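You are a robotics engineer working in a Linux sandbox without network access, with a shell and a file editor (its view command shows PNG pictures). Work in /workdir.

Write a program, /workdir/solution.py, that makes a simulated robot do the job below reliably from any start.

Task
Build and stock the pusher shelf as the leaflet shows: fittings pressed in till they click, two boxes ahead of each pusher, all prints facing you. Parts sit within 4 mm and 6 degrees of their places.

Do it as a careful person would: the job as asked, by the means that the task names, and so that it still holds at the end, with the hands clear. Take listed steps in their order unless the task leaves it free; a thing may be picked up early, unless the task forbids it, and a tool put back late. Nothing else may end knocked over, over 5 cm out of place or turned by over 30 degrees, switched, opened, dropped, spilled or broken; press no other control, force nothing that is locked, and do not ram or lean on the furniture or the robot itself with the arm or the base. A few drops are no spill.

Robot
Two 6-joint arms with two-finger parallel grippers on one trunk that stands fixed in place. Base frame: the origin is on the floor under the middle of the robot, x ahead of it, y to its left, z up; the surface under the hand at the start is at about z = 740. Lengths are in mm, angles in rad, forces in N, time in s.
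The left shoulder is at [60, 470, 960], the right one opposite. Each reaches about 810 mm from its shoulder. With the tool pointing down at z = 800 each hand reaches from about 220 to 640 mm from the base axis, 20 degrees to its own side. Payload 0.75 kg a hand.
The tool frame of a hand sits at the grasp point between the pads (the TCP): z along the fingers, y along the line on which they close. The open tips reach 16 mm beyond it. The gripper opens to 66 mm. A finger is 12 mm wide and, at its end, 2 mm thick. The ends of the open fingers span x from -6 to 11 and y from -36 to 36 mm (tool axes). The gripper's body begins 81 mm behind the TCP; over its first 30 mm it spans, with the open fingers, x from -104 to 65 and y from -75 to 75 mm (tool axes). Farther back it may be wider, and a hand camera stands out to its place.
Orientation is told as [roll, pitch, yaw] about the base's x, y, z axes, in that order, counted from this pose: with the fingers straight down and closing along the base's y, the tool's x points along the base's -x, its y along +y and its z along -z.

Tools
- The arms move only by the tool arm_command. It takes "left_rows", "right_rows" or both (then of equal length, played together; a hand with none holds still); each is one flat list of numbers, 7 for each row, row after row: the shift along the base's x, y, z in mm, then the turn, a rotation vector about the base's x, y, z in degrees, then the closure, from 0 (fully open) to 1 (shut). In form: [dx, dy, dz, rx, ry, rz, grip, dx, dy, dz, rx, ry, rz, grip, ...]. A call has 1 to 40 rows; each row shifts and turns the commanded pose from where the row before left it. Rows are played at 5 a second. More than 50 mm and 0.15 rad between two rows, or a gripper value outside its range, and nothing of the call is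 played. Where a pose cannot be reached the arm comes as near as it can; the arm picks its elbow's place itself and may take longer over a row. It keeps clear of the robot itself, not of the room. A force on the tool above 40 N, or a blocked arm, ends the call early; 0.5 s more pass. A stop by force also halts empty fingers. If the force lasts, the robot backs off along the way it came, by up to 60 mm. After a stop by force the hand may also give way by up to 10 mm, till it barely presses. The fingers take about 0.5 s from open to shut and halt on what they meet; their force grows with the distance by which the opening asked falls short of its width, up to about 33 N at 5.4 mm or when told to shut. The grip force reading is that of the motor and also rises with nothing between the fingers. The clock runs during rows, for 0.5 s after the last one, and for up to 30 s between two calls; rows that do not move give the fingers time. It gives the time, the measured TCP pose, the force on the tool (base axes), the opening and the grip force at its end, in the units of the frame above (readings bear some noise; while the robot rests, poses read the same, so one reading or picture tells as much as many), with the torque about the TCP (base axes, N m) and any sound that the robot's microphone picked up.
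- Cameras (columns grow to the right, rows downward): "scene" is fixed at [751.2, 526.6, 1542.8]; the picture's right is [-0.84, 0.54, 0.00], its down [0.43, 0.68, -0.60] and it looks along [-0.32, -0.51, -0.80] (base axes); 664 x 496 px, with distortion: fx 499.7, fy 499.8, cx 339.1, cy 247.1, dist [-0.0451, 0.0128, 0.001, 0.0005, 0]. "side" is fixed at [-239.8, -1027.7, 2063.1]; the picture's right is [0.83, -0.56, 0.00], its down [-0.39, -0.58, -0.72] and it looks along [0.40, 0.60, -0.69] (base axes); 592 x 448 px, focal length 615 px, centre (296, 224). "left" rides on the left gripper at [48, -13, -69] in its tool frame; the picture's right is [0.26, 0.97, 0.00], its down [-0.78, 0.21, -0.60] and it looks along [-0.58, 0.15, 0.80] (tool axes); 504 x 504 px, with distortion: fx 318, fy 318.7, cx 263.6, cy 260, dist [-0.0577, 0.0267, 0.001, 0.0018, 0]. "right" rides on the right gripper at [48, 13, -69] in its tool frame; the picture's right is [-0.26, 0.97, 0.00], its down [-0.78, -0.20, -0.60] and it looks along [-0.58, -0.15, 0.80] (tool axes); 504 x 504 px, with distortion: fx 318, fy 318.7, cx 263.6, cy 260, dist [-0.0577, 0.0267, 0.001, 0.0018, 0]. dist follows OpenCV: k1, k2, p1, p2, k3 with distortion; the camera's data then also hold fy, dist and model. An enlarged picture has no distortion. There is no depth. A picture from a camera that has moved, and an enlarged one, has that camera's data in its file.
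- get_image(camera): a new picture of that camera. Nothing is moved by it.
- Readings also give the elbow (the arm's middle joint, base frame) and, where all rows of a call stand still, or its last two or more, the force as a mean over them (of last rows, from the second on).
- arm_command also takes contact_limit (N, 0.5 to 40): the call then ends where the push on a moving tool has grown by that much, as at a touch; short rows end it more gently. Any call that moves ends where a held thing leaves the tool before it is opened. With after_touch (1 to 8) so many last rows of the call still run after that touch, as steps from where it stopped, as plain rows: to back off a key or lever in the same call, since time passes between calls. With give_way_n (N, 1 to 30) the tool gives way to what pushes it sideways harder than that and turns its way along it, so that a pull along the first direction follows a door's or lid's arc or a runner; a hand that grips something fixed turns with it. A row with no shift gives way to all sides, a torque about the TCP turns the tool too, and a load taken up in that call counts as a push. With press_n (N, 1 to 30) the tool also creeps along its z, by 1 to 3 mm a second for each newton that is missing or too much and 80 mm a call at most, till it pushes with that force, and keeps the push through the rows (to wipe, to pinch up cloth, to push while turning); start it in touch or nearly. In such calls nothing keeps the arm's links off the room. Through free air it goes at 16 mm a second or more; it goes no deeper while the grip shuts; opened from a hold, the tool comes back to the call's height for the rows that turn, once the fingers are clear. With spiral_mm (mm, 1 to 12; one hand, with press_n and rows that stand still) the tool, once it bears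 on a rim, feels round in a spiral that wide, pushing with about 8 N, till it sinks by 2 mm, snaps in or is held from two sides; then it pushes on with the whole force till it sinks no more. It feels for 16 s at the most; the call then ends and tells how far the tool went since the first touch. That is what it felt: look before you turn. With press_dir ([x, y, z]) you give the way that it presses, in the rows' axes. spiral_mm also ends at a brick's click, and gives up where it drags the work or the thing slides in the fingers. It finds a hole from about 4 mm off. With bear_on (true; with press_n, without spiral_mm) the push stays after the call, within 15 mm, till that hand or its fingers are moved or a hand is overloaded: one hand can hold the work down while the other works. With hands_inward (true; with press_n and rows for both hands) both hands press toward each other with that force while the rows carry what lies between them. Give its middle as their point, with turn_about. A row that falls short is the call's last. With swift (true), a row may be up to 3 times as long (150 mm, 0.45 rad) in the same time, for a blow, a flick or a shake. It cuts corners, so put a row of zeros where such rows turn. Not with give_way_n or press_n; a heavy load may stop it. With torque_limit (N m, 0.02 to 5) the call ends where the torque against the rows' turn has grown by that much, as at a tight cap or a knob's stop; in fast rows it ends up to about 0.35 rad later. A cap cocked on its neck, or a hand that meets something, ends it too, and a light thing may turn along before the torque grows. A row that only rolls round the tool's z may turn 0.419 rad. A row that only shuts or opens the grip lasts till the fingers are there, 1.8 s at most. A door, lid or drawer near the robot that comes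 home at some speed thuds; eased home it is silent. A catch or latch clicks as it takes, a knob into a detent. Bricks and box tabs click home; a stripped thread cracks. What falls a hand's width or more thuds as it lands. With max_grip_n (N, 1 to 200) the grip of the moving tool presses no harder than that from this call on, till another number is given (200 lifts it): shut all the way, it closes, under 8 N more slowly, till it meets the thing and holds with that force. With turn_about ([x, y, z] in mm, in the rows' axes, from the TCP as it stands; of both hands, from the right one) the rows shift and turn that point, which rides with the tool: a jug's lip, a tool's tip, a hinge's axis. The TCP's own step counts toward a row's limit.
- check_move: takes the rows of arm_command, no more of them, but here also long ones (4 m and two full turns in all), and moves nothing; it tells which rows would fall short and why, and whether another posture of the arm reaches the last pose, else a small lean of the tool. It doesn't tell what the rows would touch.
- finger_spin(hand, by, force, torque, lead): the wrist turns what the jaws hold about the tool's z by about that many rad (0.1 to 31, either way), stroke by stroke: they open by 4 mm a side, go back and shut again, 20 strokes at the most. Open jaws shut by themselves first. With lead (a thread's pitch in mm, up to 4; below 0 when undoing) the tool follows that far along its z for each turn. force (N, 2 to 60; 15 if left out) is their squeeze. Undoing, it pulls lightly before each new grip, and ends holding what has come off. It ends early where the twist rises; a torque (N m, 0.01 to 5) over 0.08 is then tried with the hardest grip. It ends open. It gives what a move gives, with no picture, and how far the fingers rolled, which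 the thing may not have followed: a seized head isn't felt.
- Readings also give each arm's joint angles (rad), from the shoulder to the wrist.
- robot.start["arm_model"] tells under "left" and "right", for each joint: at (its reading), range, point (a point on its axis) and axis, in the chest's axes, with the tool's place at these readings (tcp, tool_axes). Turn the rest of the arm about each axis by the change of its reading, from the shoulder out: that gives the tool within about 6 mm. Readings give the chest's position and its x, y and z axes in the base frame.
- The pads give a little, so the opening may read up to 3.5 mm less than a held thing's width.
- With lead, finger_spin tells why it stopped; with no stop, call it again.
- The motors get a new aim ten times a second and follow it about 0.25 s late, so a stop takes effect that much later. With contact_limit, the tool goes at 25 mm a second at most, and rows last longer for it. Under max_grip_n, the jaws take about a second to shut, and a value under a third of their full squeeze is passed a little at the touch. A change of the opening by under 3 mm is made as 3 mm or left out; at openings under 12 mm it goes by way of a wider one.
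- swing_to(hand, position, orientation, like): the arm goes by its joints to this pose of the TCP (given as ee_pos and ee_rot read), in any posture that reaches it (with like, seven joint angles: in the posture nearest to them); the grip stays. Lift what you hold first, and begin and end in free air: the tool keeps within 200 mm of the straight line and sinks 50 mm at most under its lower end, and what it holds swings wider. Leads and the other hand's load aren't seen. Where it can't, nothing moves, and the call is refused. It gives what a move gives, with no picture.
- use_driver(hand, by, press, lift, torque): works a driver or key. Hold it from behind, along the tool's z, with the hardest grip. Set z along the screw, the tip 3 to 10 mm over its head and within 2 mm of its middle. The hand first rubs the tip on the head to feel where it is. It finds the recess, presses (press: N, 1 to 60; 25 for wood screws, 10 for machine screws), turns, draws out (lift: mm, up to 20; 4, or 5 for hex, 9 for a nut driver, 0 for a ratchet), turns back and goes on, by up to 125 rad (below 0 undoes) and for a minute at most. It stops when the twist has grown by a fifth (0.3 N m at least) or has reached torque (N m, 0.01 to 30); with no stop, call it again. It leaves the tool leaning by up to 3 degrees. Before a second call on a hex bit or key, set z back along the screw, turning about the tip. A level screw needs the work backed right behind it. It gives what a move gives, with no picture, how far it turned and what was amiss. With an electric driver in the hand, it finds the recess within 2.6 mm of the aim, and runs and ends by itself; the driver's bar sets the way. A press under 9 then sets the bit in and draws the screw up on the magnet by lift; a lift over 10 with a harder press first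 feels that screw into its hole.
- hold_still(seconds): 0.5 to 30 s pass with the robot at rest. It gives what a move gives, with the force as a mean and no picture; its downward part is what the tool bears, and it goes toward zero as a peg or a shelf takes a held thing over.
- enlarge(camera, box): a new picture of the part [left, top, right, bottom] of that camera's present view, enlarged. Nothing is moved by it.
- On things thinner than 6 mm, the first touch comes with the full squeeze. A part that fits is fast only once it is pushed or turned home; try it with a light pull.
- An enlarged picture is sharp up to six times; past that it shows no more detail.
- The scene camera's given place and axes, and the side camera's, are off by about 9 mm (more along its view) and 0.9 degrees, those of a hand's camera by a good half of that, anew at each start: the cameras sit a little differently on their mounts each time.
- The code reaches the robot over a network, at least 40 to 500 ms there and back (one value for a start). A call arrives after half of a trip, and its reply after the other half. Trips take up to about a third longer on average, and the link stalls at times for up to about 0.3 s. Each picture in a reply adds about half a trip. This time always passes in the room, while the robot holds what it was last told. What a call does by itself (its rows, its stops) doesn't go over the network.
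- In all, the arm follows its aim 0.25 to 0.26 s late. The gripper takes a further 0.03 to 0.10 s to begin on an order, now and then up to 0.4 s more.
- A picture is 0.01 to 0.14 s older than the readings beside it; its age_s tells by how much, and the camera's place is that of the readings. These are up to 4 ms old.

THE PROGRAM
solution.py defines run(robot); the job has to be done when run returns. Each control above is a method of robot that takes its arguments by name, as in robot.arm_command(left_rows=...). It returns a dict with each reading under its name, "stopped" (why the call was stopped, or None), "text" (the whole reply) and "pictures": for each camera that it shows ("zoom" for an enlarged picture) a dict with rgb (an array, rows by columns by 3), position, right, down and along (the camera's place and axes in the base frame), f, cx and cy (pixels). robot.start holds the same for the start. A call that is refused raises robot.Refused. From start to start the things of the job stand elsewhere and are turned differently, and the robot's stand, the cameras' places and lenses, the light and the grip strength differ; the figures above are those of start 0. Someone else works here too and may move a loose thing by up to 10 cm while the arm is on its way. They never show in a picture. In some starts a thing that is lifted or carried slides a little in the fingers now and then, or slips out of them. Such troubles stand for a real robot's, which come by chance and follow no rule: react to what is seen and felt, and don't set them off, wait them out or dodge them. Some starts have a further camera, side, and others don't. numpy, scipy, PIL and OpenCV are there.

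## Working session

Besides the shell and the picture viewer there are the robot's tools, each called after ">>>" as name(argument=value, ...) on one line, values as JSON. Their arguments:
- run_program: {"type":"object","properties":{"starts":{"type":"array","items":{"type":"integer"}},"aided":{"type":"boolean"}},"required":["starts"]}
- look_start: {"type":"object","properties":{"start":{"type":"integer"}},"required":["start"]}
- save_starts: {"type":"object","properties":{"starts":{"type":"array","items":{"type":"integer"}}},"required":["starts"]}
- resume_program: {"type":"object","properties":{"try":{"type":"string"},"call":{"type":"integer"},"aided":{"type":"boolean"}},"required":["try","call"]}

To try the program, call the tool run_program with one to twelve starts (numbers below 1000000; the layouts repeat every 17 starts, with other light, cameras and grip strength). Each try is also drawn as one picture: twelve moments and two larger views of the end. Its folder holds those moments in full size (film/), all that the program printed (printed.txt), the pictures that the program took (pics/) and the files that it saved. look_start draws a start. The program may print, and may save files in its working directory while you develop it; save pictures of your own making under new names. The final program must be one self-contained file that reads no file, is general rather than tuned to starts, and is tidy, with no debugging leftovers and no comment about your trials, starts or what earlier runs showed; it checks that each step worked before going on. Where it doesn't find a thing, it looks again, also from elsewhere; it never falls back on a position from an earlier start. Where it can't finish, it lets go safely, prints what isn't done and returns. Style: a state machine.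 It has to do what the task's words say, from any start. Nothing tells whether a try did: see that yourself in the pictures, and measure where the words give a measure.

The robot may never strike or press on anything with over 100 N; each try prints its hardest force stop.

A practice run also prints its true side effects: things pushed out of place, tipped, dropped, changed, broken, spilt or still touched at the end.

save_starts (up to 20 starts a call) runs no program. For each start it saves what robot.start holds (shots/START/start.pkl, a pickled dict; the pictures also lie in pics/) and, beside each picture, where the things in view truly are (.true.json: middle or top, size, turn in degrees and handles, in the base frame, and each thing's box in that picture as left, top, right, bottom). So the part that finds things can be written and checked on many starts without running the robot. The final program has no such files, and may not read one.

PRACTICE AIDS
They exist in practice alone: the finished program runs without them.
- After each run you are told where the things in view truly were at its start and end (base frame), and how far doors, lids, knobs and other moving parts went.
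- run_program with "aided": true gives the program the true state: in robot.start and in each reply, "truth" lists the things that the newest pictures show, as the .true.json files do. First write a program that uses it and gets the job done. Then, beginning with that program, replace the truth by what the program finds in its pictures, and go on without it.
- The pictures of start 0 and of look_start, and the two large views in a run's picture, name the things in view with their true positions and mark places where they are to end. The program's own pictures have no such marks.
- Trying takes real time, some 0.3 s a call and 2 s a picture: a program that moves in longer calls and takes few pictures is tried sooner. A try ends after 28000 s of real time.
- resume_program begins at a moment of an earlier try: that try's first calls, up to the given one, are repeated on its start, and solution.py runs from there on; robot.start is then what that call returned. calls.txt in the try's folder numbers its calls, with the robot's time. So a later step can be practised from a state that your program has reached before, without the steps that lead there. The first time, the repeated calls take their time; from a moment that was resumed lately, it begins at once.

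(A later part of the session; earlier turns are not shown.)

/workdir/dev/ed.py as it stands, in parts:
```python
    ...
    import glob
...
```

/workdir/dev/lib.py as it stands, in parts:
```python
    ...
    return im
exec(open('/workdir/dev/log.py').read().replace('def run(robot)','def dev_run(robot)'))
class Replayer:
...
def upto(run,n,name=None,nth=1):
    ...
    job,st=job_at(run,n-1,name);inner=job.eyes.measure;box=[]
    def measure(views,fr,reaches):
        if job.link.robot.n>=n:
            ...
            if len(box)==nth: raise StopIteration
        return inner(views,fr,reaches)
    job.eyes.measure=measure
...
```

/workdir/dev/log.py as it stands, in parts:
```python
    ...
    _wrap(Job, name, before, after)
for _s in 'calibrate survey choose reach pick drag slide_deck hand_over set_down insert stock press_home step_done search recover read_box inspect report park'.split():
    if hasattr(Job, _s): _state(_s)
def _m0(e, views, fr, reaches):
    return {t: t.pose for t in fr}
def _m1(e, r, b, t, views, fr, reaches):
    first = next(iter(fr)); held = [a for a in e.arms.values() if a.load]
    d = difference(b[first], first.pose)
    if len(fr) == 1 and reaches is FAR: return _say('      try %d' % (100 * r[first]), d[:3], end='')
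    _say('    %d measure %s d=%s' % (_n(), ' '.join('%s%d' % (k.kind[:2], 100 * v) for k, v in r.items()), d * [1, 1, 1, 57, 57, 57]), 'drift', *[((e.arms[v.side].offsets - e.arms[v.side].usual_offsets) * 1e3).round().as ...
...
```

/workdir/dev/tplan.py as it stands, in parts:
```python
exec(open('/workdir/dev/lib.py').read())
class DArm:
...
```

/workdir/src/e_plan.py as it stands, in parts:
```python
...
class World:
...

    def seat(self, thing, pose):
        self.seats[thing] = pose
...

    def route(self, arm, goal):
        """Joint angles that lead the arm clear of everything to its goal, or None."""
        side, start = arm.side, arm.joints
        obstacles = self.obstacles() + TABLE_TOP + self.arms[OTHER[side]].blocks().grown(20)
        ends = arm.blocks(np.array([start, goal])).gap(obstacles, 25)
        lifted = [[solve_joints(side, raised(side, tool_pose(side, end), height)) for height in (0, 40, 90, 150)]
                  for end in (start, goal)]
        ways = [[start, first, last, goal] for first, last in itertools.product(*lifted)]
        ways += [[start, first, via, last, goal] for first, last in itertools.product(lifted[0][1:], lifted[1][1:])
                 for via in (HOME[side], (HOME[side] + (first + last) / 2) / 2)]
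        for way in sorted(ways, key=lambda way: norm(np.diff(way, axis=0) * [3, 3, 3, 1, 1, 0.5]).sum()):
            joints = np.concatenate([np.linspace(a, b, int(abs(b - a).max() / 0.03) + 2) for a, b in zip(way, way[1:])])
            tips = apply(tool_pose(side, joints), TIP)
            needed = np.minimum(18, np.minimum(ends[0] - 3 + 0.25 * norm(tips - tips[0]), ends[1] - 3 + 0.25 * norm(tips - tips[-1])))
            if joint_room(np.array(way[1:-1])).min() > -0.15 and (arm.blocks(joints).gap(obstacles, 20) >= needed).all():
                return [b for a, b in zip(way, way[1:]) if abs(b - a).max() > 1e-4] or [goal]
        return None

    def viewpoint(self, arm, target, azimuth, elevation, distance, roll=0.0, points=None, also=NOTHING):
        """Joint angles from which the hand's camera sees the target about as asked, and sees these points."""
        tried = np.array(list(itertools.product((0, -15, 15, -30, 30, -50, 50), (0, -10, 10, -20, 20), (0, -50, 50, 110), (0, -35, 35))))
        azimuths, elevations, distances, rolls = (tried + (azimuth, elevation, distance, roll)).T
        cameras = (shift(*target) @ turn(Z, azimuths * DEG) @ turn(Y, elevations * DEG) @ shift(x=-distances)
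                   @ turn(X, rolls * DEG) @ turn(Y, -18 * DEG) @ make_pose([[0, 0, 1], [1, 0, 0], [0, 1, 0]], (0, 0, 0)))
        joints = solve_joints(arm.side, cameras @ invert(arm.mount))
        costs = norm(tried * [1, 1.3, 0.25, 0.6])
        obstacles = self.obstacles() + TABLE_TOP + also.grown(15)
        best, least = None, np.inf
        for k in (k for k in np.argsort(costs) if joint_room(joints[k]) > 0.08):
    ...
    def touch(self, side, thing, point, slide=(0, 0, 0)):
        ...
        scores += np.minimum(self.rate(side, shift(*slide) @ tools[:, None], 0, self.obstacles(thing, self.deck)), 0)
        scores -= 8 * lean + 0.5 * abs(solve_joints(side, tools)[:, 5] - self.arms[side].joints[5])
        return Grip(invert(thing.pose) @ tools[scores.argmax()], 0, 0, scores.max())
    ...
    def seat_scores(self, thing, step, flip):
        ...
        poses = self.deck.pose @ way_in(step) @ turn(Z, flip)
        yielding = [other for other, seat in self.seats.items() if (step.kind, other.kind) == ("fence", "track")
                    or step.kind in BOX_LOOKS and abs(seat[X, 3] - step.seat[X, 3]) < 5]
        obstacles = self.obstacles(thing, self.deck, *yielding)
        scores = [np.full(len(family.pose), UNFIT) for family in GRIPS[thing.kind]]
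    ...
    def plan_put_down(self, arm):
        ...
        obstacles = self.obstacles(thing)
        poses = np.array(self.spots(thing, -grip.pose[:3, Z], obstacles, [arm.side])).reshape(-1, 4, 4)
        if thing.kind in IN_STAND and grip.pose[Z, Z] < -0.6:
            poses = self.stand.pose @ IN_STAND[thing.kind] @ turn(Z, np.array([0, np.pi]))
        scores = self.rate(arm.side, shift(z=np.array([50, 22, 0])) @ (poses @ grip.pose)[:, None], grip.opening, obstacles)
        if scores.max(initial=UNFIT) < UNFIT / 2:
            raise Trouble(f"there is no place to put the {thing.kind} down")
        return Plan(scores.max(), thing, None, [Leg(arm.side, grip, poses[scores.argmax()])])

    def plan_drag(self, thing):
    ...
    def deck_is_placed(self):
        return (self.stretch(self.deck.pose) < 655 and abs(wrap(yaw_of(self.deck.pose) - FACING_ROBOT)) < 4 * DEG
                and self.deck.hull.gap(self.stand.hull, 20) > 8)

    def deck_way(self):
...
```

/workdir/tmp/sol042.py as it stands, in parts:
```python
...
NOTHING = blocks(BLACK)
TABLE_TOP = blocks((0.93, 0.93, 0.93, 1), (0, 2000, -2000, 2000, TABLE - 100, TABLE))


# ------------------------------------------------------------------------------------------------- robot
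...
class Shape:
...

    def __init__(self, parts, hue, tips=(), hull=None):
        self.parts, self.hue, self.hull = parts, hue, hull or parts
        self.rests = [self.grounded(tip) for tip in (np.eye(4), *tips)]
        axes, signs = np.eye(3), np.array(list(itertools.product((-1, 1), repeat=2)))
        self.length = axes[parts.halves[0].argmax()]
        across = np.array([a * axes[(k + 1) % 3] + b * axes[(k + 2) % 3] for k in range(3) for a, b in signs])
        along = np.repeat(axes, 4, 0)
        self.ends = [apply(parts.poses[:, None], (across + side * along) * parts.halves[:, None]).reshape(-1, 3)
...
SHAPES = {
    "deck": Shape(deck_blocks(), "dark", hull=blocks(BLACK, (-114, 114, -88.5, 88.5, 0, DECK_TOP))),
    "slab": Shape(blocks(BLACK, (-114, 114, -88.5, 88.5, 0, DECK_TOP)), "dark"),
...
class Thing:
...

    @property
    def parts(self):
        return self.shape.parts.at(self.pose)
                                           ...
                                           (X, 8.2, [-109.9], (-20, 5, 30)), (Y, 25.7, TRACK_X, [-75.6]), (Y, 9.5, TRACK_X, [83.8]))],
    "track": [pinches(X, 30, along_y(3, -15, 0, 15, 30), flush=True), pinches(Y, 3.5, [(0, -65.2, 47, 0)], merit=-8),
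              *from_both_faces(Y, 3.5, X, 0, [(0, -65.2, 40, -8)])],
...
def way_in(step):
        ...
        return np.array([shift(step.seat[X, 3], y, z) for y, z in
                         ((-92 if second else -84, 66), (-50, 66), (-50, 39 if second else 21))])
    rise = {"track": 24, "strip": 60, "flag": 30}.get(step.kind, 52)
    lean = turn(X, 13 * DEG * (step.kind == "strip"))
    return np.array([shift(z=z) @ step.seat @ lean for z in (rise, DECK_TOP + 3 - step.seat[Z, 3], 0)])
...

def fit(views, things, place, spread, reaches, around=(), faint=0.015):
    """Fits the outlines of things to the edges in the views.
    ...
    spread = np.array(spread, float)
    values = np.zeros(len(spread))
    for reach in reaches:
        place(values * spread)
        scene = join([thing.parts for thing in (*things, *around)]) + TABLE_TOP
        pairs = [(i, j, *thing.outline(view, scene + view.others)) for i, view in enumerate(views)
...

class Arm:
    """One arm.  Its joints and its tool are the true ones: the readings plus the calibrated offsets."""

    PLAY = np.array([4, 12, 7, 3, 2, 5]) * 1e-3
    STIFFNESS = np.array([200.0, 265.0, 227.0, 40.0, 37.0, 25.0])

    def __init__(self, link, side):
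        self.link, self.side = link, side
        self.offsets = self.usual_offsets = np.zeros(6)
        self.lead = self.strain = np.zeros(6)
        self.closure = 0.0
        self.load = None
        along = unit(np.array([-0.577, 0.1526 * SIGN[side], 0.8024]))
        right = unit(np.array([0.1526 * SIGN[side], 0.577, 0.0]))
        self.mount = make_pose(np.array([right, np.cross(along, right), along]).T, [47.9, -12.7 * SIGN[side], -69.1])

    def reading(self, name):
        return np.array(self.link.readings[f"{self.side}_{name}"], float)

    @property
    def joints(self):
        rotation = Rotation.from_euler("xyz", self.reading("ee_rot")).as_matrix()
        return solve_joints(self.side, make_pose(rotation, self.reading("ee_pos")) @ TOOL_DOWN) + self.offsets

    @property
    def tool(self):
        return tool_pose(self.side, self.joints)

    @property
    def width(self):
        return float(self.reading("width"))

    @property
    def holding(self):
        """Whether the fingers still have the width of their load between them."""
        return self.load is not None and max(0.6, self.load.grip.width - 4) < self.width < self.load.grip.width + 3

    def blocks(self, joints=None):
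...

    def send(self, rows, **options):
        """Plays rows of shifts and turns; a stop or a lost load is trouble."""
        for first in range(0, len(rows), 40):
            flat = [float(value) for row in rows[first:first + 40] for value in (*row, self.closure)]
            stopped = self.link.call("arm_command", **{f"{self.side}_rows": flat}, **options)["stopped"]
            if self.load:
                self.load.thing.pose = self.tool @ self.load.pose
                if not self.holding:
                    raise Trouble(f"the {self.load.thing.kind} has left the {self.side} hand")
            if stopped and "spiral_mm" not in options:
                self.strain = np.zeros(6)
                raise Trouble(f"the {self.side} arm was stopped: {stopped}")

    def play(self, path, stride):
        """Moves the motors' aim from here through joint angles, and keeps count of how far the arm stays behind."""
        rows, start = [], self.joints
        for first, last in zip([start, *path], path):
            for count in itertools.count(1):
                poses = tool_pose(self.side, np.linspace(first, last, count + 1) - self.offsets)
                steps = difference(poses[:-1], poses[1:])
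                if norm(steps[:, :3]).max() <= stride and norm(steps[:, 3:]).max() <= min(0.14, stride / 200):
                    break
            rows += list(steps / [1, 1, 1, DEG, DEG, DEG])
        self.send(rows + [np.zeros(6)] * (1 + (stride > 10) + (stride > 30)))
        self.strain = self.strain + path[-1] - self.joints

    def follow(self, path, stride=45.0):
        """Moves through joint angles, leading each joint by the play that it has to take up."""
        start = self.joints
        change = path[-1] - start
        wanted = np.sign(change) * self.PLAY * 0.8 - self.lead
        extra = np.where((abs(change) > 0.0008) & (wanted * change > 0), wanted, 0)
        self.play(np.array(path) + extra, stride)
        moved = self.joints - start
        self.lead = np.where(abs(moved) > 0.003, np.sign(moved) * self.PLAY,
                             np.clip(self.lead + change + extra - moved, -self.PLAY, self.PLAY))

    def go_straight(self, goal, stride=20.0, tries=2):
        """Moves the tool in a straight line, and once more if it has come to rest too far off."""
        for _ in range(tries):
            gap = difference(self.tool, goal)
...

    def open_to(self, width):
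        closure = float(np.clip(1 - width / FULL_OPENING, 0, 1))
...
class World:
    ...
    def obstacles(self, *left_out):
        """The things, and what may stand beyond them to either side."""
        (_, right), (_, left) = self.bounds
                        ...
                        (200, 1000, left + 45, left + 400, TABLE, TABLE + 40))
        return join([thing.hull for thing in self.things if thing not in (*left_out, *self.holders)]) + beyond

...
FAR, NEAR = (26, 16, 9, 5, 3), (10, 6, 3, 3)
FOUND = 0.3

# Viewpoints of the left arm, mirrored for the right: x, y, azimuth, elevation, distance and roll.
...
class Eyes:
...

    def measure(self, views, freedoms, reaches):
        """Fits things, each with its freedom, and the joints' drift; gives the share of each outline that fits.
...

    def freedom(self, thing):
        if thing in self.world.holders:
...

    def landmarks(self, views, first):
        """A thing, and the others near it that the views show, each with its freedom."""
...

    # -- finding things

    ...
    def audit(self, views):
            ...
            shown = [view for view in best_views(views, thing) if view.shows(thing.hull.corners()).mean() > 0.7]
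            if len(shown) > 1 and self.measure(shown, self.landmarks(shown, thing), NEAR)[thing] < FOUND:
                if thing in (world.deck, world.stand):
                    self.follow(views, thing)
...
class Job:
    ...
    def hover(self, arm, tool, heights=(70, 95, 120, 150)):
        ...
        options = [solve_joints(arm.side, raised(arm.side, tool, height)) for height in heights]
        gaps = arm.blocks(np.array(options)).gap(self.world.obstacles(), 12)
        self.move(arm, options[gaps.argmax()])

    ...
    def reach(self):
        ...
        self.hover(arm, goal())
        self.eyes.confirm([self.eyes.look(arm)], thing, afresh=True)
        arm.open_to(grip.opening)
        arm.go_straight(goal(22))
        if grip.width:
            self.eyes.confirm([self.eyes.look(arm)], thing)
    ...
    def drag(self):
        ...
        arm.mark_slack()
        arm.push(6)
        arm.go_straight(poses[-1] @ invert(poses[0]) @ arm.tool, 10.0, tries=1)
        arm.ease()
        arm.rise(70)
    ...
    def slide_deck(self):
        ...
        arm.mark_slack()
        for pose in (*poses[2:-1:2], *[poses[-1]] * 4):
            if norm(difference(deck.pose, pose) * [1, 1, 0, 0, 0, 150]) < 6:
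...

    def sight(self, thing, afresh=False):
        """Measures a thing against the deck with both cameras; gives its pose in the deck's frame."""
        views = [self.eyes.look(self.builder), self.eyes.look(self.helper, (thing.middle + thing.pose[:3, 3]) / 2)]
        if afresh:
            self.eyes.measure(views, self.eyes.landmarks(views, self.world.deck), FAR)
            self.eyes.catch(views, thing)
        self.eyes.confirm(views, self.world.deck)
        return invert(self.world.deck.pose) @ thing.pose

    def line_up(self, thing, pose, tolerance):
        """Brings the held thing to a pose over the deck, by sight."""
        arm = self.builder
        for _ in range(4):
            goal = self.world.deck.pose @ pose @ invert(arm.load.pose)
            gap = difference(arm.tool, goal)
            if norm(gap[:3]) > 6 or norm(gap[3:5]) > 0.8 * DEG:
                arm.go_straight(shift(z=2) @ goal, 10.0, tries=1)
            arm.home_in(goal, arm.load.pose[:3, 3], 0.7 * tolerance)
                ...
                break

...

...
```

```bash
cd /workdir
python3 - <<'E'
exec(open('dev/ed.py').read())
sub('b','''TABLE_TOP = blocks((0.93, 0.93, 0.93, 1), (0, 2000, -2000, 2000, TABLE - 100, TABLE))
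''','''TABLE_TOP = blocks((0.93, 0.93, 0.93, 1), (0, 2000, -2000, 2000, TABLE - 100, TABLE))
ROBOT_PLATE = blocks(BLACK, (-200, 190, -800, 800, TABLE, 840))
''')
sub('e','''        """The things, and what may stand beyond them to either side."""''','''        """The things, what may stand beyond them to either side, and the plate that the arms stand on."""''')
sub('e','''if thing not in (*left_out, *self.holders)]) + beyond''','''if thing not in (*left_out, *self.holders)]) + beyond + ROBOT_PLATE''')
sub('d','class Arm:','''class Arm:
    """One arm.  Its joints and its tool are the true ones: the readings plus the calibrated offsets.

    A joint rests below the motor's aim by its sag, and trails it by its play, so the aim is kept count of.
    """

    SAG = np.array([0, -18, -11, 0, 1, 0]) * 1e-3
    PLAY = np.array([4, 13, 7, 2.5, 1.5, 5]) * 1e-3
    STIFFNESS = np.array([200.0, 265.0, 227.0, 40.0, 37.0, 25.0])

    def __init__(self, link, side):
        self.link, self.side = link, side
        self.offsets = self.usual_offsets = np.zeros(6)
        self.aim = self.read_joints
        self.closure = 0.0
        self.load = None
        along = unit(np.array([-0.577, 0.1526 * SIGN[side], 0.8024]))
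        right = unit(np.array([0.1526 * SIGN[side], 0.577, 0.0]))
        self.mount = make_pose(np.array([right, np.cross(along, right), along]).T, [47.9, -12.7 * SIGN[side], -69.1])

    def reading(self, name):
        return np.array(self.link.readings[f"{self.side}_{name}"], float)

    @property
    def read_joints(self):
        rotation = Rotation.from_euler("xyz", self.reading("ee_rot")).as_matrix()
        return solve_joints(self.side, make_pose(rotation, self.reading("ee_pos")) @ TOOL_DOWN)

    @property
    def joints(self):
        return self.read_joints + self.offsets

    @property
    def lead(self):
        return self.aim - self.read_joints

''',end='    @property\n    def tool(self)')
sub('d','    def send(self, rows, **options):','''    def send(self, rows, **options):
        """Plays rows of shifts and turns; a stop, a pose out of reach or a lost load is trouble."""
        for first in range(0, len(rows), 40):
            flat = [float(value) for row in rows[first:first + 40] for value in (*row, self.closure)]
            reply = self.link.call("arm_command", **{f"{self.side}_rows": flat}, **options)
            short, lost = "out of reach" in reply["text"], self.load and not self.holding
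            if reply["stopped"] or short or lost or options:
                self.aim = self.read_joints - self.SAG * bool(reply["stopped"])
            if self.load:
                self.load.thing.pose = self.tool @ self.load.pose
            if lost:
                raise Trouble(f"the {self.load.thing.kind} has left the {self.side} hand")
            if short:
                raise Trouble(f"the {self.side} arm cannot reach that far")
            if reply["stopped"] and not options:
                raise Trouble(f"the {self.side} arm was stopped: {reply['stopped']}")

    def play(self, aims, stride):
        """Moves the motors' aim through joint angles."""
        rows, aims = [], [self.aim, *(np.array(aims) - self.offsets)]
        for first, last in zip(aims, aims[1:]):
            for count in itertools.count(1):
                poses = tool_pose(self.side, np.linspace(first, last, count + 1) + self.SAG)
                steps = difference(poses[:-1], poses[1:])
                if norm(steps[:, :3]).max() <= stride and norm(steps[:, 3:]).max() <= min(0.14, stride / 200):
                    break
            rows += list(steps / [1, 1, 1, DEG, DEG, DEG])
        self.aim = aims[-1]
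        self.send(rows + [np.zeros(6)] * (1 + (stride > 10) + (stride > 30)))

    def follow(self, path, stride=45.0, free=True):
        """Moves through joint angles, leading each joint by its play; a free move also corrects the count of the aim."""
        mark, lead, aims = self.joints, np.clip(self.lead, -1.5 * self.PLAY, 1.5 * self.PLAY), []
        for joints in path:
            moving = abs(joints - mark) > 0.001
            mark, lead = np.where(moving, joints, mark), np.where(moving, np.sign(joints - mark) * self.PLAY, lead)
            aims.append(joints + lead)
        self.play(aims, stride)
        if free:
            excess = self.lead - np.clip(self.lead, -self.PLAY, self.PLAY)
            self.aim = self.aim - np.clip(0.3 * (path[-1] - self.joints + excess), -stride / 1500, stride / 1500)

    def line_to(self, goal, stride):
        path = solve_joints(self.side, between(self.tool, goal, int(norm(difference(self.tool, goal) * LEVER) / stride) + 1))
        if joint_room(path[1:]).min() < min(-0.15, joint_room(path[0])):
            raise Trouble(f"the {self.side} arm cannot reach that far")
        return path[1:]

    def go_straight(self, goal, stride=20.0, free=True):
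        self.follow(self.line_to(goal, stride), stride * 1.2, free)

    def haul(self, goal):
        """Moves the tool in a straight line and keeps up the force that it exerts."""
        self.play(self.line_to(goal, 10.0) + self.lead, 12.0)

    def home_in(self, goal, point=TIP, tolerance=1.0, tries=3):
        """Brings a point of the tool frame, and the yaw, to their goal; gives what is left.

        Small errors are taken up by the wrist and the shoulder alone, as the other joints stick.
        """
        weights = np.array([1, 1, 0.7, 70])
        for attempt in itertools.count():
            error = difference(self.tool @ shift(*point), goal @ shift(*point))[[0, 1, 2, 5]]
            if abs(error * weights).max() < tolerance or attempt == tries:
                return error[:3]
            if norm(error[:2]) > 3:
                change = solve_joints(self.side, goal) - self.joints
            else:
                slopes = jacobian(self.side, self.joints, point)[[0, 1, 2, 5]]
                used, wanted = ([1, 3, 4, 5], [0, 1, 2, 3]) if abs(error * weights)[Z] > 0.7 * tolerance else ([3, 4, 5], [0, 1, 3])
                change = np.zeros(6)
                change[used] = np.linalg.solve(slopes[wanted][:, used], error[wanted])
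            self.follow([self.joints + change], 8.0)

    def rise(self, height):
        self.go_straight(raised(self.side, self.tool, height))

    def push(self, force, point=TIP):
        """Leans on a point with this much more downward force, giving each joint its share."""
        torques = jacobian(self.side, self.joints, point)[Z] * -force / 1000
        self.play([self.joints + self.lead + torques / self.STIFFNESS], 4.0)

    def press(self, limit, point=TIP):
        """Pushes down harder and harder, till something clicks or the force is at its limit."""
        clicks = self.link.clicks
        for _ in range(int(limit / 5) + 2):
            if self.link.clicks > clicks or self.reading("contact_force")[Z] > limit - 2:
                break
            self.push(5, point)

    def feel_in(self, force):
        """Feels round for the opening that the load stands on the rim of."""
        self.send([np.zeros(6)], press_n=force, spiral_mm=4, press_dir=[0, 0, -1])

    def ease(self):
        """Takes back the force that the tool exerts."""
        self.play([self.joints], 10.0)

''',end='    def open_to(self, width)')

# vision: fit may start from given values
sub('c','def fit(views, things, place, spread, reaches, around=(), faint=0.015):','def fit(views, things, place, spread, reaches, around=(), faint=0.015, initial=0.0):')
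sub('c','''    values = np.zeros(len(spread))
    for reach in reaches:
        place(values * spread)
        scene''','''    values = initial / spread
    for reach in reaches:
        place(values * spread)
        scene''')
E
grep -n "tries=\|mark_slack\|strain" src/g_job.py dev/*.py | cut -c1-160 | head -50
```

```text
src/g_job.py:201:        arm.home_in(goal(20), tolerance=1.5, tries=2)
src/g_job.py:202:        arm.go_straight(goal(1.5), 8.0, tries=1)
src/g_job.py:203:        if norm(arm.home_in(goal(), tolerance=1.0, tries=3)) > 4:
src/g_job.py:220:        arm.mark_slack()
src/g_job.py:222:        arm.go_straight(poses[-1] @ invert(poses[0]) @ arm.tool, 10.0, tries=1)
src/g_job.py:236:        arm.mark_slack()
src/g_job.py:245:            arm.go_straight(pose @ shift(*tips[:2]) @ turn(Z, yaw_of(lead)) @ shift(*-apply(grip.pose, TIP)[:2]) @ grip.pose, 10.0, tries=1)
src/g_job.py:271:        taker.home_in(goal(22), tolerance=1.5, tries=2)
src/g_job.py:272:        taker.go_straight(goal(0), 10.0, tries=1)
src/g_job.py:273:        taker.home_in(goal(0), tolerance=1.2, tries=2)
src/g_job.py:277:        giver.go_straight(giver.tool @ shift(z=-giving.grip.opening - 25), tries=1)
src/g_job.py:290:        arm.home_in(goal(10), tolerance=1.5, tries=2)
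src/g_job.py:291:        arm.go_straight(goal(0), 6.0, tries=1)
src/g_job.py:292:        arm.home_in(goal(-0.5), tolerance=1.0, tries=1)
src/g_job.py:330:                arm.go_straight(shift(z=2) @ goal, 10.0, tries=1)
src/g_job.py:348:            arm.mark_slack()
src/g_job.py:349:            arm.go_straight(shift(z=home[Z, 3] - low[Z, 3] + 2 * (thing.kind == "track")) @ arm.tool, 3.0, tries=1)
src/g_job.py:369:        arm.go_straight(world.deck.pose @ back @ invert(arm.load.pose), 6.0, tries=1)
src/g_job.py:373:        arm.mark_slack()
src/g_job.py:374:        arm.go_straight(world.deck.pose @ down @ invert(arm.load.pose), 6.0, tries=1)
src/g_job.py:392:        arm.home_in(shift(z=20) @ thing.pose @ grip.pose, tolerance=1.5, tries=2)
src/g_job.py:394:        arm.mark_slack()
src/g_job.py:395:        arm.go_straight(thing.pose @ grip.pose, 5.0, tries=1)
src/g_job.py:425:                arm.go_straight(raised(arm.side, arm.tool, 50) if arm.load else arm.tool @ shift(z=-65), tries=1)
```

```bash
cd /workdir; python3 - <<'E'
exec(open('dev/ed.py').read())
# ---- arm
sub('d','''        mark, lead, aims = self.joints, np.clip(self.lead, -1.5 * self.PLAY, 1.5 * self.PLAY), []
''','''        self.offsets = self.usual_offsets + (self.offsets - self.usual_offsets) * np.exp(-norm(path[-1] - self.joints) ** 2)
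        mark, lead, aims = self.joints, np.clip(self.lead, -self.PLAY, self.PLAY), []
''')
sub('d','''            excess = self.lead - np.clip(self.lead, -self.PLAY, self.PLAY)
            self.aim = self.aim - np.clip(0.3 * (path[-1] - self.joints + excess), -stride / 1500, stride / 1500)
''','''            self.aim = self.aim - np.clip(0.45 * (path[-1] - self.joints), -stride / 1500, stride / 1500)
''')
sub('d','''            rows += list(steps / [1, 1, 1, DEG, DEG, DEG])
        self.aim = aims[-1]
        self.send(rows + [np.zeros(6)] * (1 + (stride > 10) + (stride > 30)))''','''            rows += list(steps / [1, 1, 1, DEG, DEG, DEG]) + [np.zeros(6)] * (stride > 30)
        self.aim = aims[-1]
        self.send(rows + [np.zeros(6)] * (1 + (stride > 10)))''')
# ---- shapes
sub('b','''    def __init__(self, parts, hue, tips=(), hull=None):
        self.parts, self.hue, self.hull = parts, hue, hull or parts
''','''    def __init__(self, parts, hue, tips=(), hull=None, slides=None):
        self.parts, self.hue, self.hull = parts, hue, hull or parts
''')
sub('b','''        self.length = axes[parts.halves[0].argmax()]
''','''        self.length = axes[parts.halves[0].argmax()]
        self.slides = np.array([(0, 0, 0), *(slides or (-13 * self.length, 13 * self.length))])
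''')
sub('b','''    "deck": Shape(deck_blocks(), "dark", hull=blocks(BLACK, (-114, 114, -88.5, 88.5, 0, DECK_TOP))),''',
'''    "deck": Shape(deck_blocks(), "dark", hull=blocks(BLACK, (-114, 114, -88.5, 88.5, 0, DECK_TOP)),
                  slides=[(x, 0, 0) for x in (-28, -14, 14, 28)] + [(0, -13, 0), (0, 13, 0)]),''')
sub('b','along_y(3, -15, 0, 15, 30)','along_y(4.5, -15, 0, 15, 30)')
sub('b','''((-92 if second else -84, 66), (-50, 66), (-50, 39 if second else 21))])''','''((-92 if second else -84, 66), (-48, 66), (-49, 39 if second else 21))])''')
sub('b','lean = turn(X, 13 * DEG * (step.kind == "strip"))','lean = turn(X, 14 * DEG * (step.kind == "strip"))')
# ---- eyes
sub('f','FOUND = 0.3\n','FOUND, SURE = 0.3, 0.45\n')
sub('f','    def measure(self, views, freedoms, reaches):','''    def measure(self, views, freedoms, reaches, steady=None):
        """Fits things, each with its freedom, and the drift of the joints, except those of a steady arm.

        Gives the share of each outline that fits.  Nothing is changed if the first thing is not there.
        """
        world, things = self.world, list(freedoms)
        starts = np.array([world.local_pose(thing) for thing in things])
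        pivots = shift(*np.transpose([TIP if thing in world.holders else thing.shape.hull.at(start).corners().mean((0, 1))
                                      for thing, start in zip(things, starts)]))
        spreads = np.array([FIXED if side == steady else JOINT_DRIFT for side in self.arms] + list(freedoms.values()))
        initial = np.array([arm.offsets - arm.usual_offsets for arm in self.arms.values()] + [FIXED] * len(things))
        free = spreads > 0

        def place(values):
            motions = initial.copy()
            motions[free] = values
            for arm, drift in zip(self.arms.values(), motions):
                arm.offsets = arm.usual_offsets + drift
            for view in views:
                arm = self.arms[view.side]
                view.pose = tool_pose(arm.side, view.joints + arm.offsets) @ arm.mount
            world.set_local_poses(dict(zip(things, pivots @ twist(motions[2:]) @ invert(pivots) @ starts)))

        around = [thing for thing in world.things if thing not in freedoms]
        match = fit(views, things, place, spreads[free], reaches, around, initial=initial[free])
        shares = {thing: share(match, index) for index, thing in enumerate(things)}
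        if shares[things[0]] < FOUND:
            place(initial[free])
        world.set_local_poses({thing: start for thing, start in zip(things[1:], starts[1:])
                               if shares[thing] < (FOUND if thing in world.holders else SURE)})
        return shares

''',end='    def freedom(self, thing)')
sub('f','    def landmarks(self, views, first):','''    def landmarks(self, views, *things):
        """Things, and the others near them that the views show, each with its freedom."""
        hulls = join([thing.hull for thing in things])
        near = [thing for thing in self.world.things if thing.kind != "leaflet" and thing.hull.gap(hulls, 80) < 80
                and any(view.shows(thing.hull.corners()).any() for view in views)]
        return {thing: self.freedom(thing) for thing in (*things, *near)}

    def catch(self, views, thing):
        """Tries a thing at several poses near its own, as it may have slid, and keeps the one that fits best."""
        world = self.world
        steady = OTHER[world.holders[thing].side] if thing in world.holders else None
        freedoms = {thing: 1.5 * self.freedom(thing), **{rider: FIXED for rider in world.seats if thing is world.deck}}

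        def present():
            return world.local_pose(thing), [arm.offsets for arm in self.arms.values()]

        def restore(pose, offsets):
            for arm, own in zip(self.arms.values(), offsets):
                arm.offsets = own
            world.set_local_poses({thing: pose})

        pose, offsets = best = present()
        least = FOUND
        for slide in thing.shape.slides:
            restore(pose @ shift(*slide), offsets)
            found = self.measure(views, freedoms, FAR, steady)[thing] - norm(slide) / 600
            if found > least:
                least, best = found, present()
        restore(*best)

    def confirm(self, views, *things, afresh=False):
        """Measures things among their neighbours; it is trouble if one is not about where it was."""
        shares = dict.fromkeys(things, 0) if afresh else self.measure(views, self.landmarks(views, *things), NEAR)
        doubtful = [thing for thing in things if shares[thing] < SURE]
        for thing in doubtful:
            self.catch(views, thing)
        if doubtful:
            shares = self.measure(views, self.landmarks(views, *things), NEAR)
        for thing in things:
            if shares[thing] < FOUND:
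                raise Trouble(f"the {thing.kind} is not where it was")

''',end='    # -- finding things')
sub('f','''            if len(shown) > 1 and self.measure(shown, self.landmarks(shown, thing), NEAR)[thing] < FOUND:
''','''            if len(shown) > 1 and thing is world.deck:
                self.catch(shown, thing)
            if len(shown) > 1 and self.measure(shown, self.landmarks(shown, thing), NEAR)[thing] < SURE:
''')
# ---- plan
sub('e','    def route(self, arm, goal):','''    def route(self, arm, goal):
        """Joint angles that lead the arm clear of everything to its goal, or None."""
        side, start = arm.side, arm.joints
        obstacles = self.obstacles() + TABLE_TOP + self.arms[OTHER[side]].blocks().grown(20)
        ends = np.array([start, goal])
        tools, end_gaps = tool_pose(side, ends), arm.blocks(ends).gap(obstacles, 25)

        def is_clear(first, last, care):
            joints = np.linspace(first, last, int(abs(last - first).max() / 0.03) + 2)
            away = norm(apply(tool_pose(side, joints), TIP)[:, None] - apply(tools, TIP))
            needed = np.minimum(18 * care, (end_gaps - 3 + 0.25 * care * away).min(1))
            return (arm.blocks(joints).gap(obstacles, 20) >= needed).all()

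        def exits(end, tool, care):
            options = solve_joints(side, np.array([raised(side, tool @ shift(z=-back), height) for back, height
                                                   in ((0, 40), (0, 90), (0, 150), (80, 0), (80, 70))]))
            return [end] + [joints for joints in options if joint_room(joints) > -0.1 and is_clear(end, joints, care)]

        for care in (1, 0.45):
            pairs = list(itertools.product(*(exits(end, tool, care) for end, tool in zip(ends, tools))))
            ways = [[start, first, *via, last, goal] for first, last in pairs
                    for via in ([], [HOME[side]], [(HOME[side] + (first + last) / 2) / 2])]
            for way in sorted(ways, key=lambda way: norm(np.diff(way, axis=0) * [3, 3, 3, 1, 1, 0.5]).sum()):
                if all(is_clear(first, last, care) for first, last in zip(way[1:-2], way[2:-1])):
                    return [last for first, last in zip(way, way[1:]) if abs(last - first).max() > 1e-4] or [goal]
        return None

''',end='    def viewpoint(self')
sub('e','''        scores -= 8 * lean + 0.5''','''        thinnest = thing.shape.hull.halves[-1, :2].argmin()
        if thing.shape.hull.halves[-1, thinnest] < 3 and thing.pose[Z, Z] > 0.9:
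            scores += UNFIT * (abs(tools[:, :3, Y] @ thing.pose[:3, thinnest]) > 0.45)
        scores -= 8 * lean + 0.5''')
sub('e','''        yielding = [other for other, seat in self.seats.items() if (step.kind, other.kind) == ("fence", "track")
                    or step.kind in BOX_LOOKS and abs(seat[X, 3] - step.seat[X, 3]) < 5]
''','''        yielding = [other for other, seat in self.seats.items() if (step.kind, other.kind) == ("fence", "track")
                    or step.kind == "strip" or step.kind in BOX_LOOKS and abs(seat[X, 3] - step.seat[X, 3]) < 5]
''')
sub('e','''        poses = np.array(self.spots(thing, -grip.pose[:3, Z], obstacles, [arm.side])).reshape(-1, 4, 4)
        if thing.kind in IN_STAND and grip.pose[Z, Z] < -0.6:
            poses = self.stand.pose @ IN_STAND[thing.kind] @ turn(Z, np.array([0, np.pi]))
        scores = self.rate(arm.side, shift(z=np.array([50, 22, 0])) @ (poses @ grip.pose)[:, None], grip.opening, obstacles)
        if scores.max(initial=UNFIT) < UNFIT / 2:
            raise Trouble(f"there is no place to put the {thing.kind} down")
        return Plan(scores.max(), thing, None, [Leg(arm.side, grip, poses[scores.argmax()])])
''','''        slots = [self.stand.pose @ IN_STAND[thing.kind]] if thing.kind in IN_STAND else []
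        for poses in (slots, self.spots(thing, -grip.pose[:3, Z], obstacles, [arm.side])):
            tools = np.array(poses).reshape(-1, 1, 4, 4) @ grip.pose
            scores = self.rate(arm.side, shift(z=np.array([50, 22, 0])) @ tools, grip.opening, obstacles)
            if scores.max(initial=UNFIT) > UNFIT / 2:
                return Plan(scores.max(), thing, None, [Leg(arm.side, grip, poses[scores.argmax()])])
        raise Trouble(f"there is no place to put the {thing.kind} down")
''')
sub('e','''        return (self.stretch(self.deck.pose) < 655 and abs(wrap(yaw_of(self.deck.pose) - FACING_ROBOT)) < 4 * DEG
                and self.deck.hull.gap(self.stand.hull, 20) > 8)
''','''        """Whether it faces the robot within reach; once the building is under way, more is let pass."""
        stretch, askew, gap = (680, 12 * DEG, -5) if len(self.seats) > 3 else (655, 4 * DEG, 8)
        return (self.stretch(self.deck.pose) < stretch and abs(wrap(yaw_of(self.deck.pose) - FACING_ROBOT)) < askew
                and self.deck.hull.gap(self.stand.hull, 20) > gap)
''')
# ---- job
sub('g','''        gaps = arm.blocks(np.array(options)).gap(self.world.obstacles(), 12)
''','''        gaps = arm.blocks(np.array(options)).gap(self.world.obstacles(), 18)
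''')
sub('g','''        self.eyes.confirm([self.eyes.look(arm)], thing, afresh=True)
        arm.open_to(grip.opening)
        arm.go_straight(goal(22))
''','''        expected = thing.middle
        self.eyes.confirm([self.eyes.look(arm)], thing, afresh=True)
        if norm(thing.middle - expected) > 12:
            raise Trouble(f"the {thing.kind} has been moved")
        arm.open_to(grip.opening)
        arm.go_straight(goal(22))
''')
sub('g','''        arm.go_straight(goal(1.5), 8.0, tries=1)
        if norm(arm.home_in(goal(), tolerance=1.0, tries=3)) > 4:''','''        arm.go_straight(goal(0.5), 8.0)
        if norm(arm.home_in(goal(), tolerance=1.2)) > 4.5:''')
sub('g','''        arm.mark_slack()
        arm.push(6)
        arm.go_straight(poses[-1] @ invert(poses[0]) @ arm.tool, 10.0, tries=1)
''','''        arm.push(6)
        arm.haul(poses[-1] @ invert(poses[0]) @ arm.tool)
''')
sub('g','''        arm.mark_slack()
        for pose in (*poses[2''','''        for pose in (*poses[2''')
sub('g','''arm.go_straight(pose @ shift(*tips[:2]) @ turn(Z, yaw_of(lead)) @ shift(*-apply(grip.pose, TIP)[:2]) @ grip.pose, 10.0, tries=1)''',
'''arm.haul(pose @ shift(*tips[:2]) @ turn(Z, yaw_of(lead)) @ shift(*-apply(grip.pose, TIP)[:2]) @ grip.pose)''')
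sub('g','taker.go_straight(goal(0), 10.0, tries=1)','taker.go_straight(goal(0), 10.0)')
sub('g','- 25), tries=1)','- 25))')
sub('g','''        arm.go_straight(goal(0), 6.0, tries=1)
        arm.home_in(goal(-0.5), tolerance=1.0, tries=1)
''','''        arm.go_straight(goal(-1), 6.0, free=False)
        if (thing.pose - target)[Z, 3] > 4:
            raise Trouble(f"the {thing.kind} does not get down to the table")
''')
sub('g','''    def sight(self, thing, afresh=False):''','''    def sight(self, thing, afresh=False):
        """Measures a thing against the deck with both cameras; gives its pose in the deck's frame."""
        views = [self.eyes.look(self.builder), self.eyes.look(self.helper, (thing.middle + thing.pose[:3, 3]) / 2)]
        self.eyes.confirm(views, self.world.deck, thing, afresh=afresh)
        return self.world.on_deck(thing)

    def line_up(self, thing, pose, tolerance):
        """Brings the held thing to a pose over the deck, by sight, till looking again changes little."""
        arm, world = self.builder, self.world

        def is_near(first, second):
            return abs(difference(first, second) * [1, 1, 0.5, 40, 40, 70]).max() < tolerance

        def approach():
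            goal = world.deck.pose @ pose @ invert(arm.load.pose)
            gap = difference(arm.tool, goal)
            if norm(gap[:3]) > 6 or norm(gap[3:5]) > 1.2 * DEG:
                arm.go_straight(shift(z=1) @ goal, 12.0)
            arm.home_in(goal, arm.load.pose[:3, 3], 0.9 * tolerance)

        approach()
        for _ in range(3):
            expected, seen = world.on_deck(thing), self.sight(thing)
            if not is_near(seen, pose):
                approach()
            if is_near(seen, pose) or is_near(seen, expected):
                break

    def insert(self):
        """Brings the part over its seat, where the helper watches it."""
        thing, arm, deck = self.plan.thing, self.builder, self.world.deck
        ways = deck.pose @ self.way_in()
        self.hover(arm, ways[0] @ invert(arm.load.pose), (0, 25, 50, 80))
        self.post_helper(thing, ways)
        self.sight(thing, afresh=True)
        return self.stock if thing.kind in BOX_LOOKS else self.fit_in

    def way_in(self):
        return way_in(self.plan.step) @ invert(self.plan.step.seat) @ self.plan.legs[0].target

    def fit_in(self):
        """Lowers a fitting into its pocket and presses it; if it stays on the rim, the hand feels for the way in."""
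        thing, step, arm = self.plan.thing, self.plan.step, self.builder
        _, low, home = self.way_in()
        clicks, drop = self.link.clicks, low[Z, 3] - home[Z, 3]
        self.line_up(thing, low, 0.9)
        arm.go_straight(shift(z=-drop) @ arm.tool, 3.0, free=False)
        for feeling in (False, True):
            if feeling:
                arm.feel_in(10)
            arm.press(26 if thing.kind in CLICKING else 14, arm.load.pose[:3, 3])
            arm.ease()
            if self.link.clicks > clicks or self.height(thing) < 3.3:
                arm.let_go(5)
                self.world.seat(thing, self.plan.legs[0].target)
                arm.go_straight(arm.tool @ shift(z=-25), 10.0)
                arm.rise(40)
                return self.step_done if self.link.clicks > clicks else self.press_home
        raise Trouble(f"the {step.name} does not go in")

    def height(self, thing):
        """How far the highest corner of a thing's underside is seen above its seat."""
        return thing.shape.hull[:1].at(self.sight(thing)).corners()[0, ::2, Z].max() - self.plan.step.seat[Z, 3]

    def stock(self):
        """Pushes the pusher back with the box, and lowers the box behind the fence."""
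        thing, arm, world = self.plan.thing, self.builder, self.world
        high, back, down = self.way_in()
        ahead = [box for box in world.seats if box.kind == thing.kind]

        def reaches(pose):
            arm.go_straight(world.deck.pose @ pose @ invert(arm.load.pose), 6.0, free=False)
            return world.on_deck(thing)[Z, 3] < pose[Z, 3] + 6

        self.line_up(thing, high, 2.0)
        reaches(back)
        for box in ahead:
            world.seat(box, shift(y=33) @ self.plan.step.seat)
        for _ in range(3):
            self.line_up(thing, back, 1.5)
            if reaches(shift(z=-20) @ back) and reaches(down):
                arm.let_go(8)
                world.seat(thing, self.plan.step.seat)
                for box in ahead:
                    world.seat(box, shift(y=28) @ self.plan.step.seat)
                arm.rise(45)
                return self.press_home if ahead else self.step_done
            arm.rise(max(back[Z, 3] - world.on_deck(thing)[Z, 3], 1))
        raise Trouble(f"the {self.plan.step.name} does not go down")

    def press_home(self):
        """Presses a part down with the shut fingertips: a fitting till it clicks, a box till it stands on its track."""
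        thing, arm = self.plan.thing, self.builder
        top = 10 if thing.kind == "track" else thing.shape.hull.corners()[..., Z].max()
        grip = self.world.touch(BUILDER, thing, (0, 0, top))
        if grip.merit < UNFIT / 2:
            raise Trouble(f"the {thing.kind} cannot be reached to press it")
        arm.open_to(0)
        self.hover(arm, thing.pose @ grip.pose, (35, 60, 90))
        arm.go_straight(shift(z=16) @ thing.pose @ grip.pose, 12.0)
        arm.home_in(shift(z=15) @ thing.pose @ grip.pose, tolerance=1.5, tries=2)
        clicks = self.link.clicks
        arm.go_straight(thing.pose @ grip.pose, 5.0, free=False)
        arm.press(9 if thing.kind in BOX_LOOKS else 32)
        arm.ease()
        arm.rise(60)
        if thing.kind in CLICKING and self.link.clicks == clicks:
            raise Trouble(f"the {self.plan.step.name} does not click")
        return self.step_done

''',end='    def step_done(self)')
sub('g','arm.tool @ shift(z=-65), tries=1)','arm.tool @ shift(z=-65))')
sub('e','''    def seat(self, thing, pose):''','''    def on_deck(self, thing):
        return invert(self.deck.pose) @ thing.pose

    def seat(self, thing, pose):''')
sub('dev/log.py','insert stock press_home','insert fit_in stock press_home')
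sub('dev/log.py','def _m0(e, views, fr, reaches):','def _m0(e, views, fr, reaches, steady=None):')
sub('dev/log.py','def _m1(e, r, b, t, views, fr, reaches):','def _m1(e, r, b, t, views, fr, reaches, steady=None):')
sub('dev/log.py','if len(fr) == 1 and reaches is FAR:','if reaches is FAR:')
sub('dev/lib.py','''    def measure(views,fr,reaches):''','''    def measure(views,fr,reaches,*a):''')
sub('dev/lib.py','return inner(views,fr,reaches)','return inner(views,fr,reaches,*a)')
E
grep -n "deck_is_placed" -A6 src/e_plan.py | head -12; python3 -m pyflakes --version 2>/dev/null; ./build.py final; python3 -c "import ast;ast.parse(open('solution.py').read())"; export OMP_NUM_THREADS=1 OPENBLAS_NUM_THREADS=1; cat dev/tplan.py | head -60
```

```text
341:    def deck_is_placed(self):
342-        """Whether it faces the robot within reach; once the building is under way, more is let pass."""
343-        stretch, askew, gap = (680, 12 * DEG, -5) if len(self.seats) > 3 else (655, 4 * DEG, 8)
344-        return (self.stretch(self.deck.pose) < stretch and abs(wrap(yaw_of(self.deck.pose) - FACING_ROBOT)) < askew
345-                and self.deck.hull.gap(self.stand.hull, 20) > gap)
346-
347-    def deck_way(self):
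exec(open('/workdir/dev/lib.py').read())
class DArm:
    def __init__(s,side): s.side=side;s.load=None;s.joints=HOME[side];s.width=66;s.mount=Arm(None,side).mount
    blocks=Arm.blocks
def world(st):
    w=World({s:DArm(s) for s in SIGN});T=[t for t in map(true_thing,truths(st))]
    f=[t for t in T if t.kind=='fence'][0];w.stand=Thing('stand',f.pose@invert(IN_STAND['fence']));w.deck=[t for t in T if t.kind=='deck'][0]
    T+=[w.stand,Thing('flag',w.stand.pose@IN_STAND['flag'])]
    c=np.concatenate([t.hull.corners().reshape(-1,3) for t in T])[:,:2];w.bounds=np.array([c.min(0)-[0,15],c.max(0)])
    T.append(Thing('leaflet',on_table(max(w.stand.pose[0,3]+35+330,w.deck.hull.corners()[...,0].max()+60),w.deck.pose[1,3],-np.pi/2)));w.things=T
    for k in BOX_LOOKS:
        if sum(t.kind==k for t in T)<2: print('missing',k)
    return w
def lean(T): return round(np.arccos(-T[2,2].clip(-1,1))/DEG)
def simulate(st):
    w=world(st);todo=list(STEPS);out=[];t0=time.time()
    for it in range(45):
        if not todo: break
        steps=[s for s in todo if s.stage==todo[0].stage];things=[t for t in w.loose if t.kind==steps[0].kind]
        if not things: todo=todo[len(steps):];continue
        try: p=w.plan_part(steps,things) if w.deck_is_placed else w.plan_deck([s for s in todo if s.kind=='track'])
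        except Trouble as e: out.append(str(e));break
        if not p: out.append('FAIL '+(steps[0].name if w.deck_is_placed else 'deck'));break
        L=p.legs
        if p.thing is w.deck:
            out.append('DECK%s(%d,%d,%d)'%(L[0].side[0]+'%d:%d'%(L[0].grip.width,lean(L[0].grip.pose)),*L[0].target[-1][:2,3],yaw_of(L[0].target[-1])/DEG));w.deck.pose=L[0].target[-1];w.set_local_poses({})
        elif L[0].grip.width==0: out.append('DRAG%s%d'%(L[0].side[0],lean(p.thing.pose@L[0].grip.pose)));p.thing.pose=L[0].target[-1]
        elif p.step is None: out.append('%s>%s%d'%(p.thing.kind[:2],L[0].side[0],p.score));p.thing.pose=L[0].target;p.thing.moves+=1
        else:
            out.append('%s%s%d/%d'%(p.thing.kind[:2],'H'*(len(L)-1)+('p' if p.thing.kind=='track' and L[-1].grip.width<9 else ''),p.score,lean(w.deck.pose@L[-1].target@L[-1].grip.pose)))
            for o,seat in w.seats.items():
                if o.kind==p.thing.kind and o.kind in BOX_LOOKS: w.seats[o]=shift(y=28)@seat
            w.seats[p.thing]=L[-1].target;w.set_local_poses({});todo.remove(p.step)
            if p.thing.kind=='track':
                g=w.touch(BUILDER,p.thing,(0,0,9.4));out[-1]+='t%d'%lean(p.thing.pose@g.pose) if g.merit>-500 else 'NOTOUCH'
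    print(st,'%.0fs'%(time.time()-t0),*out,flush=True)
    return w,todo
if __name__=='__main__':
    import multiprocessing as mp
    def f(st): return top(simulate(st)[0].things)
    S=list(eval(sys.argv[1]));mont(mp.Pool(2).map(f,S,1),'/workdir/tmp/a.png',4,labels=list(map(str,S)))
```

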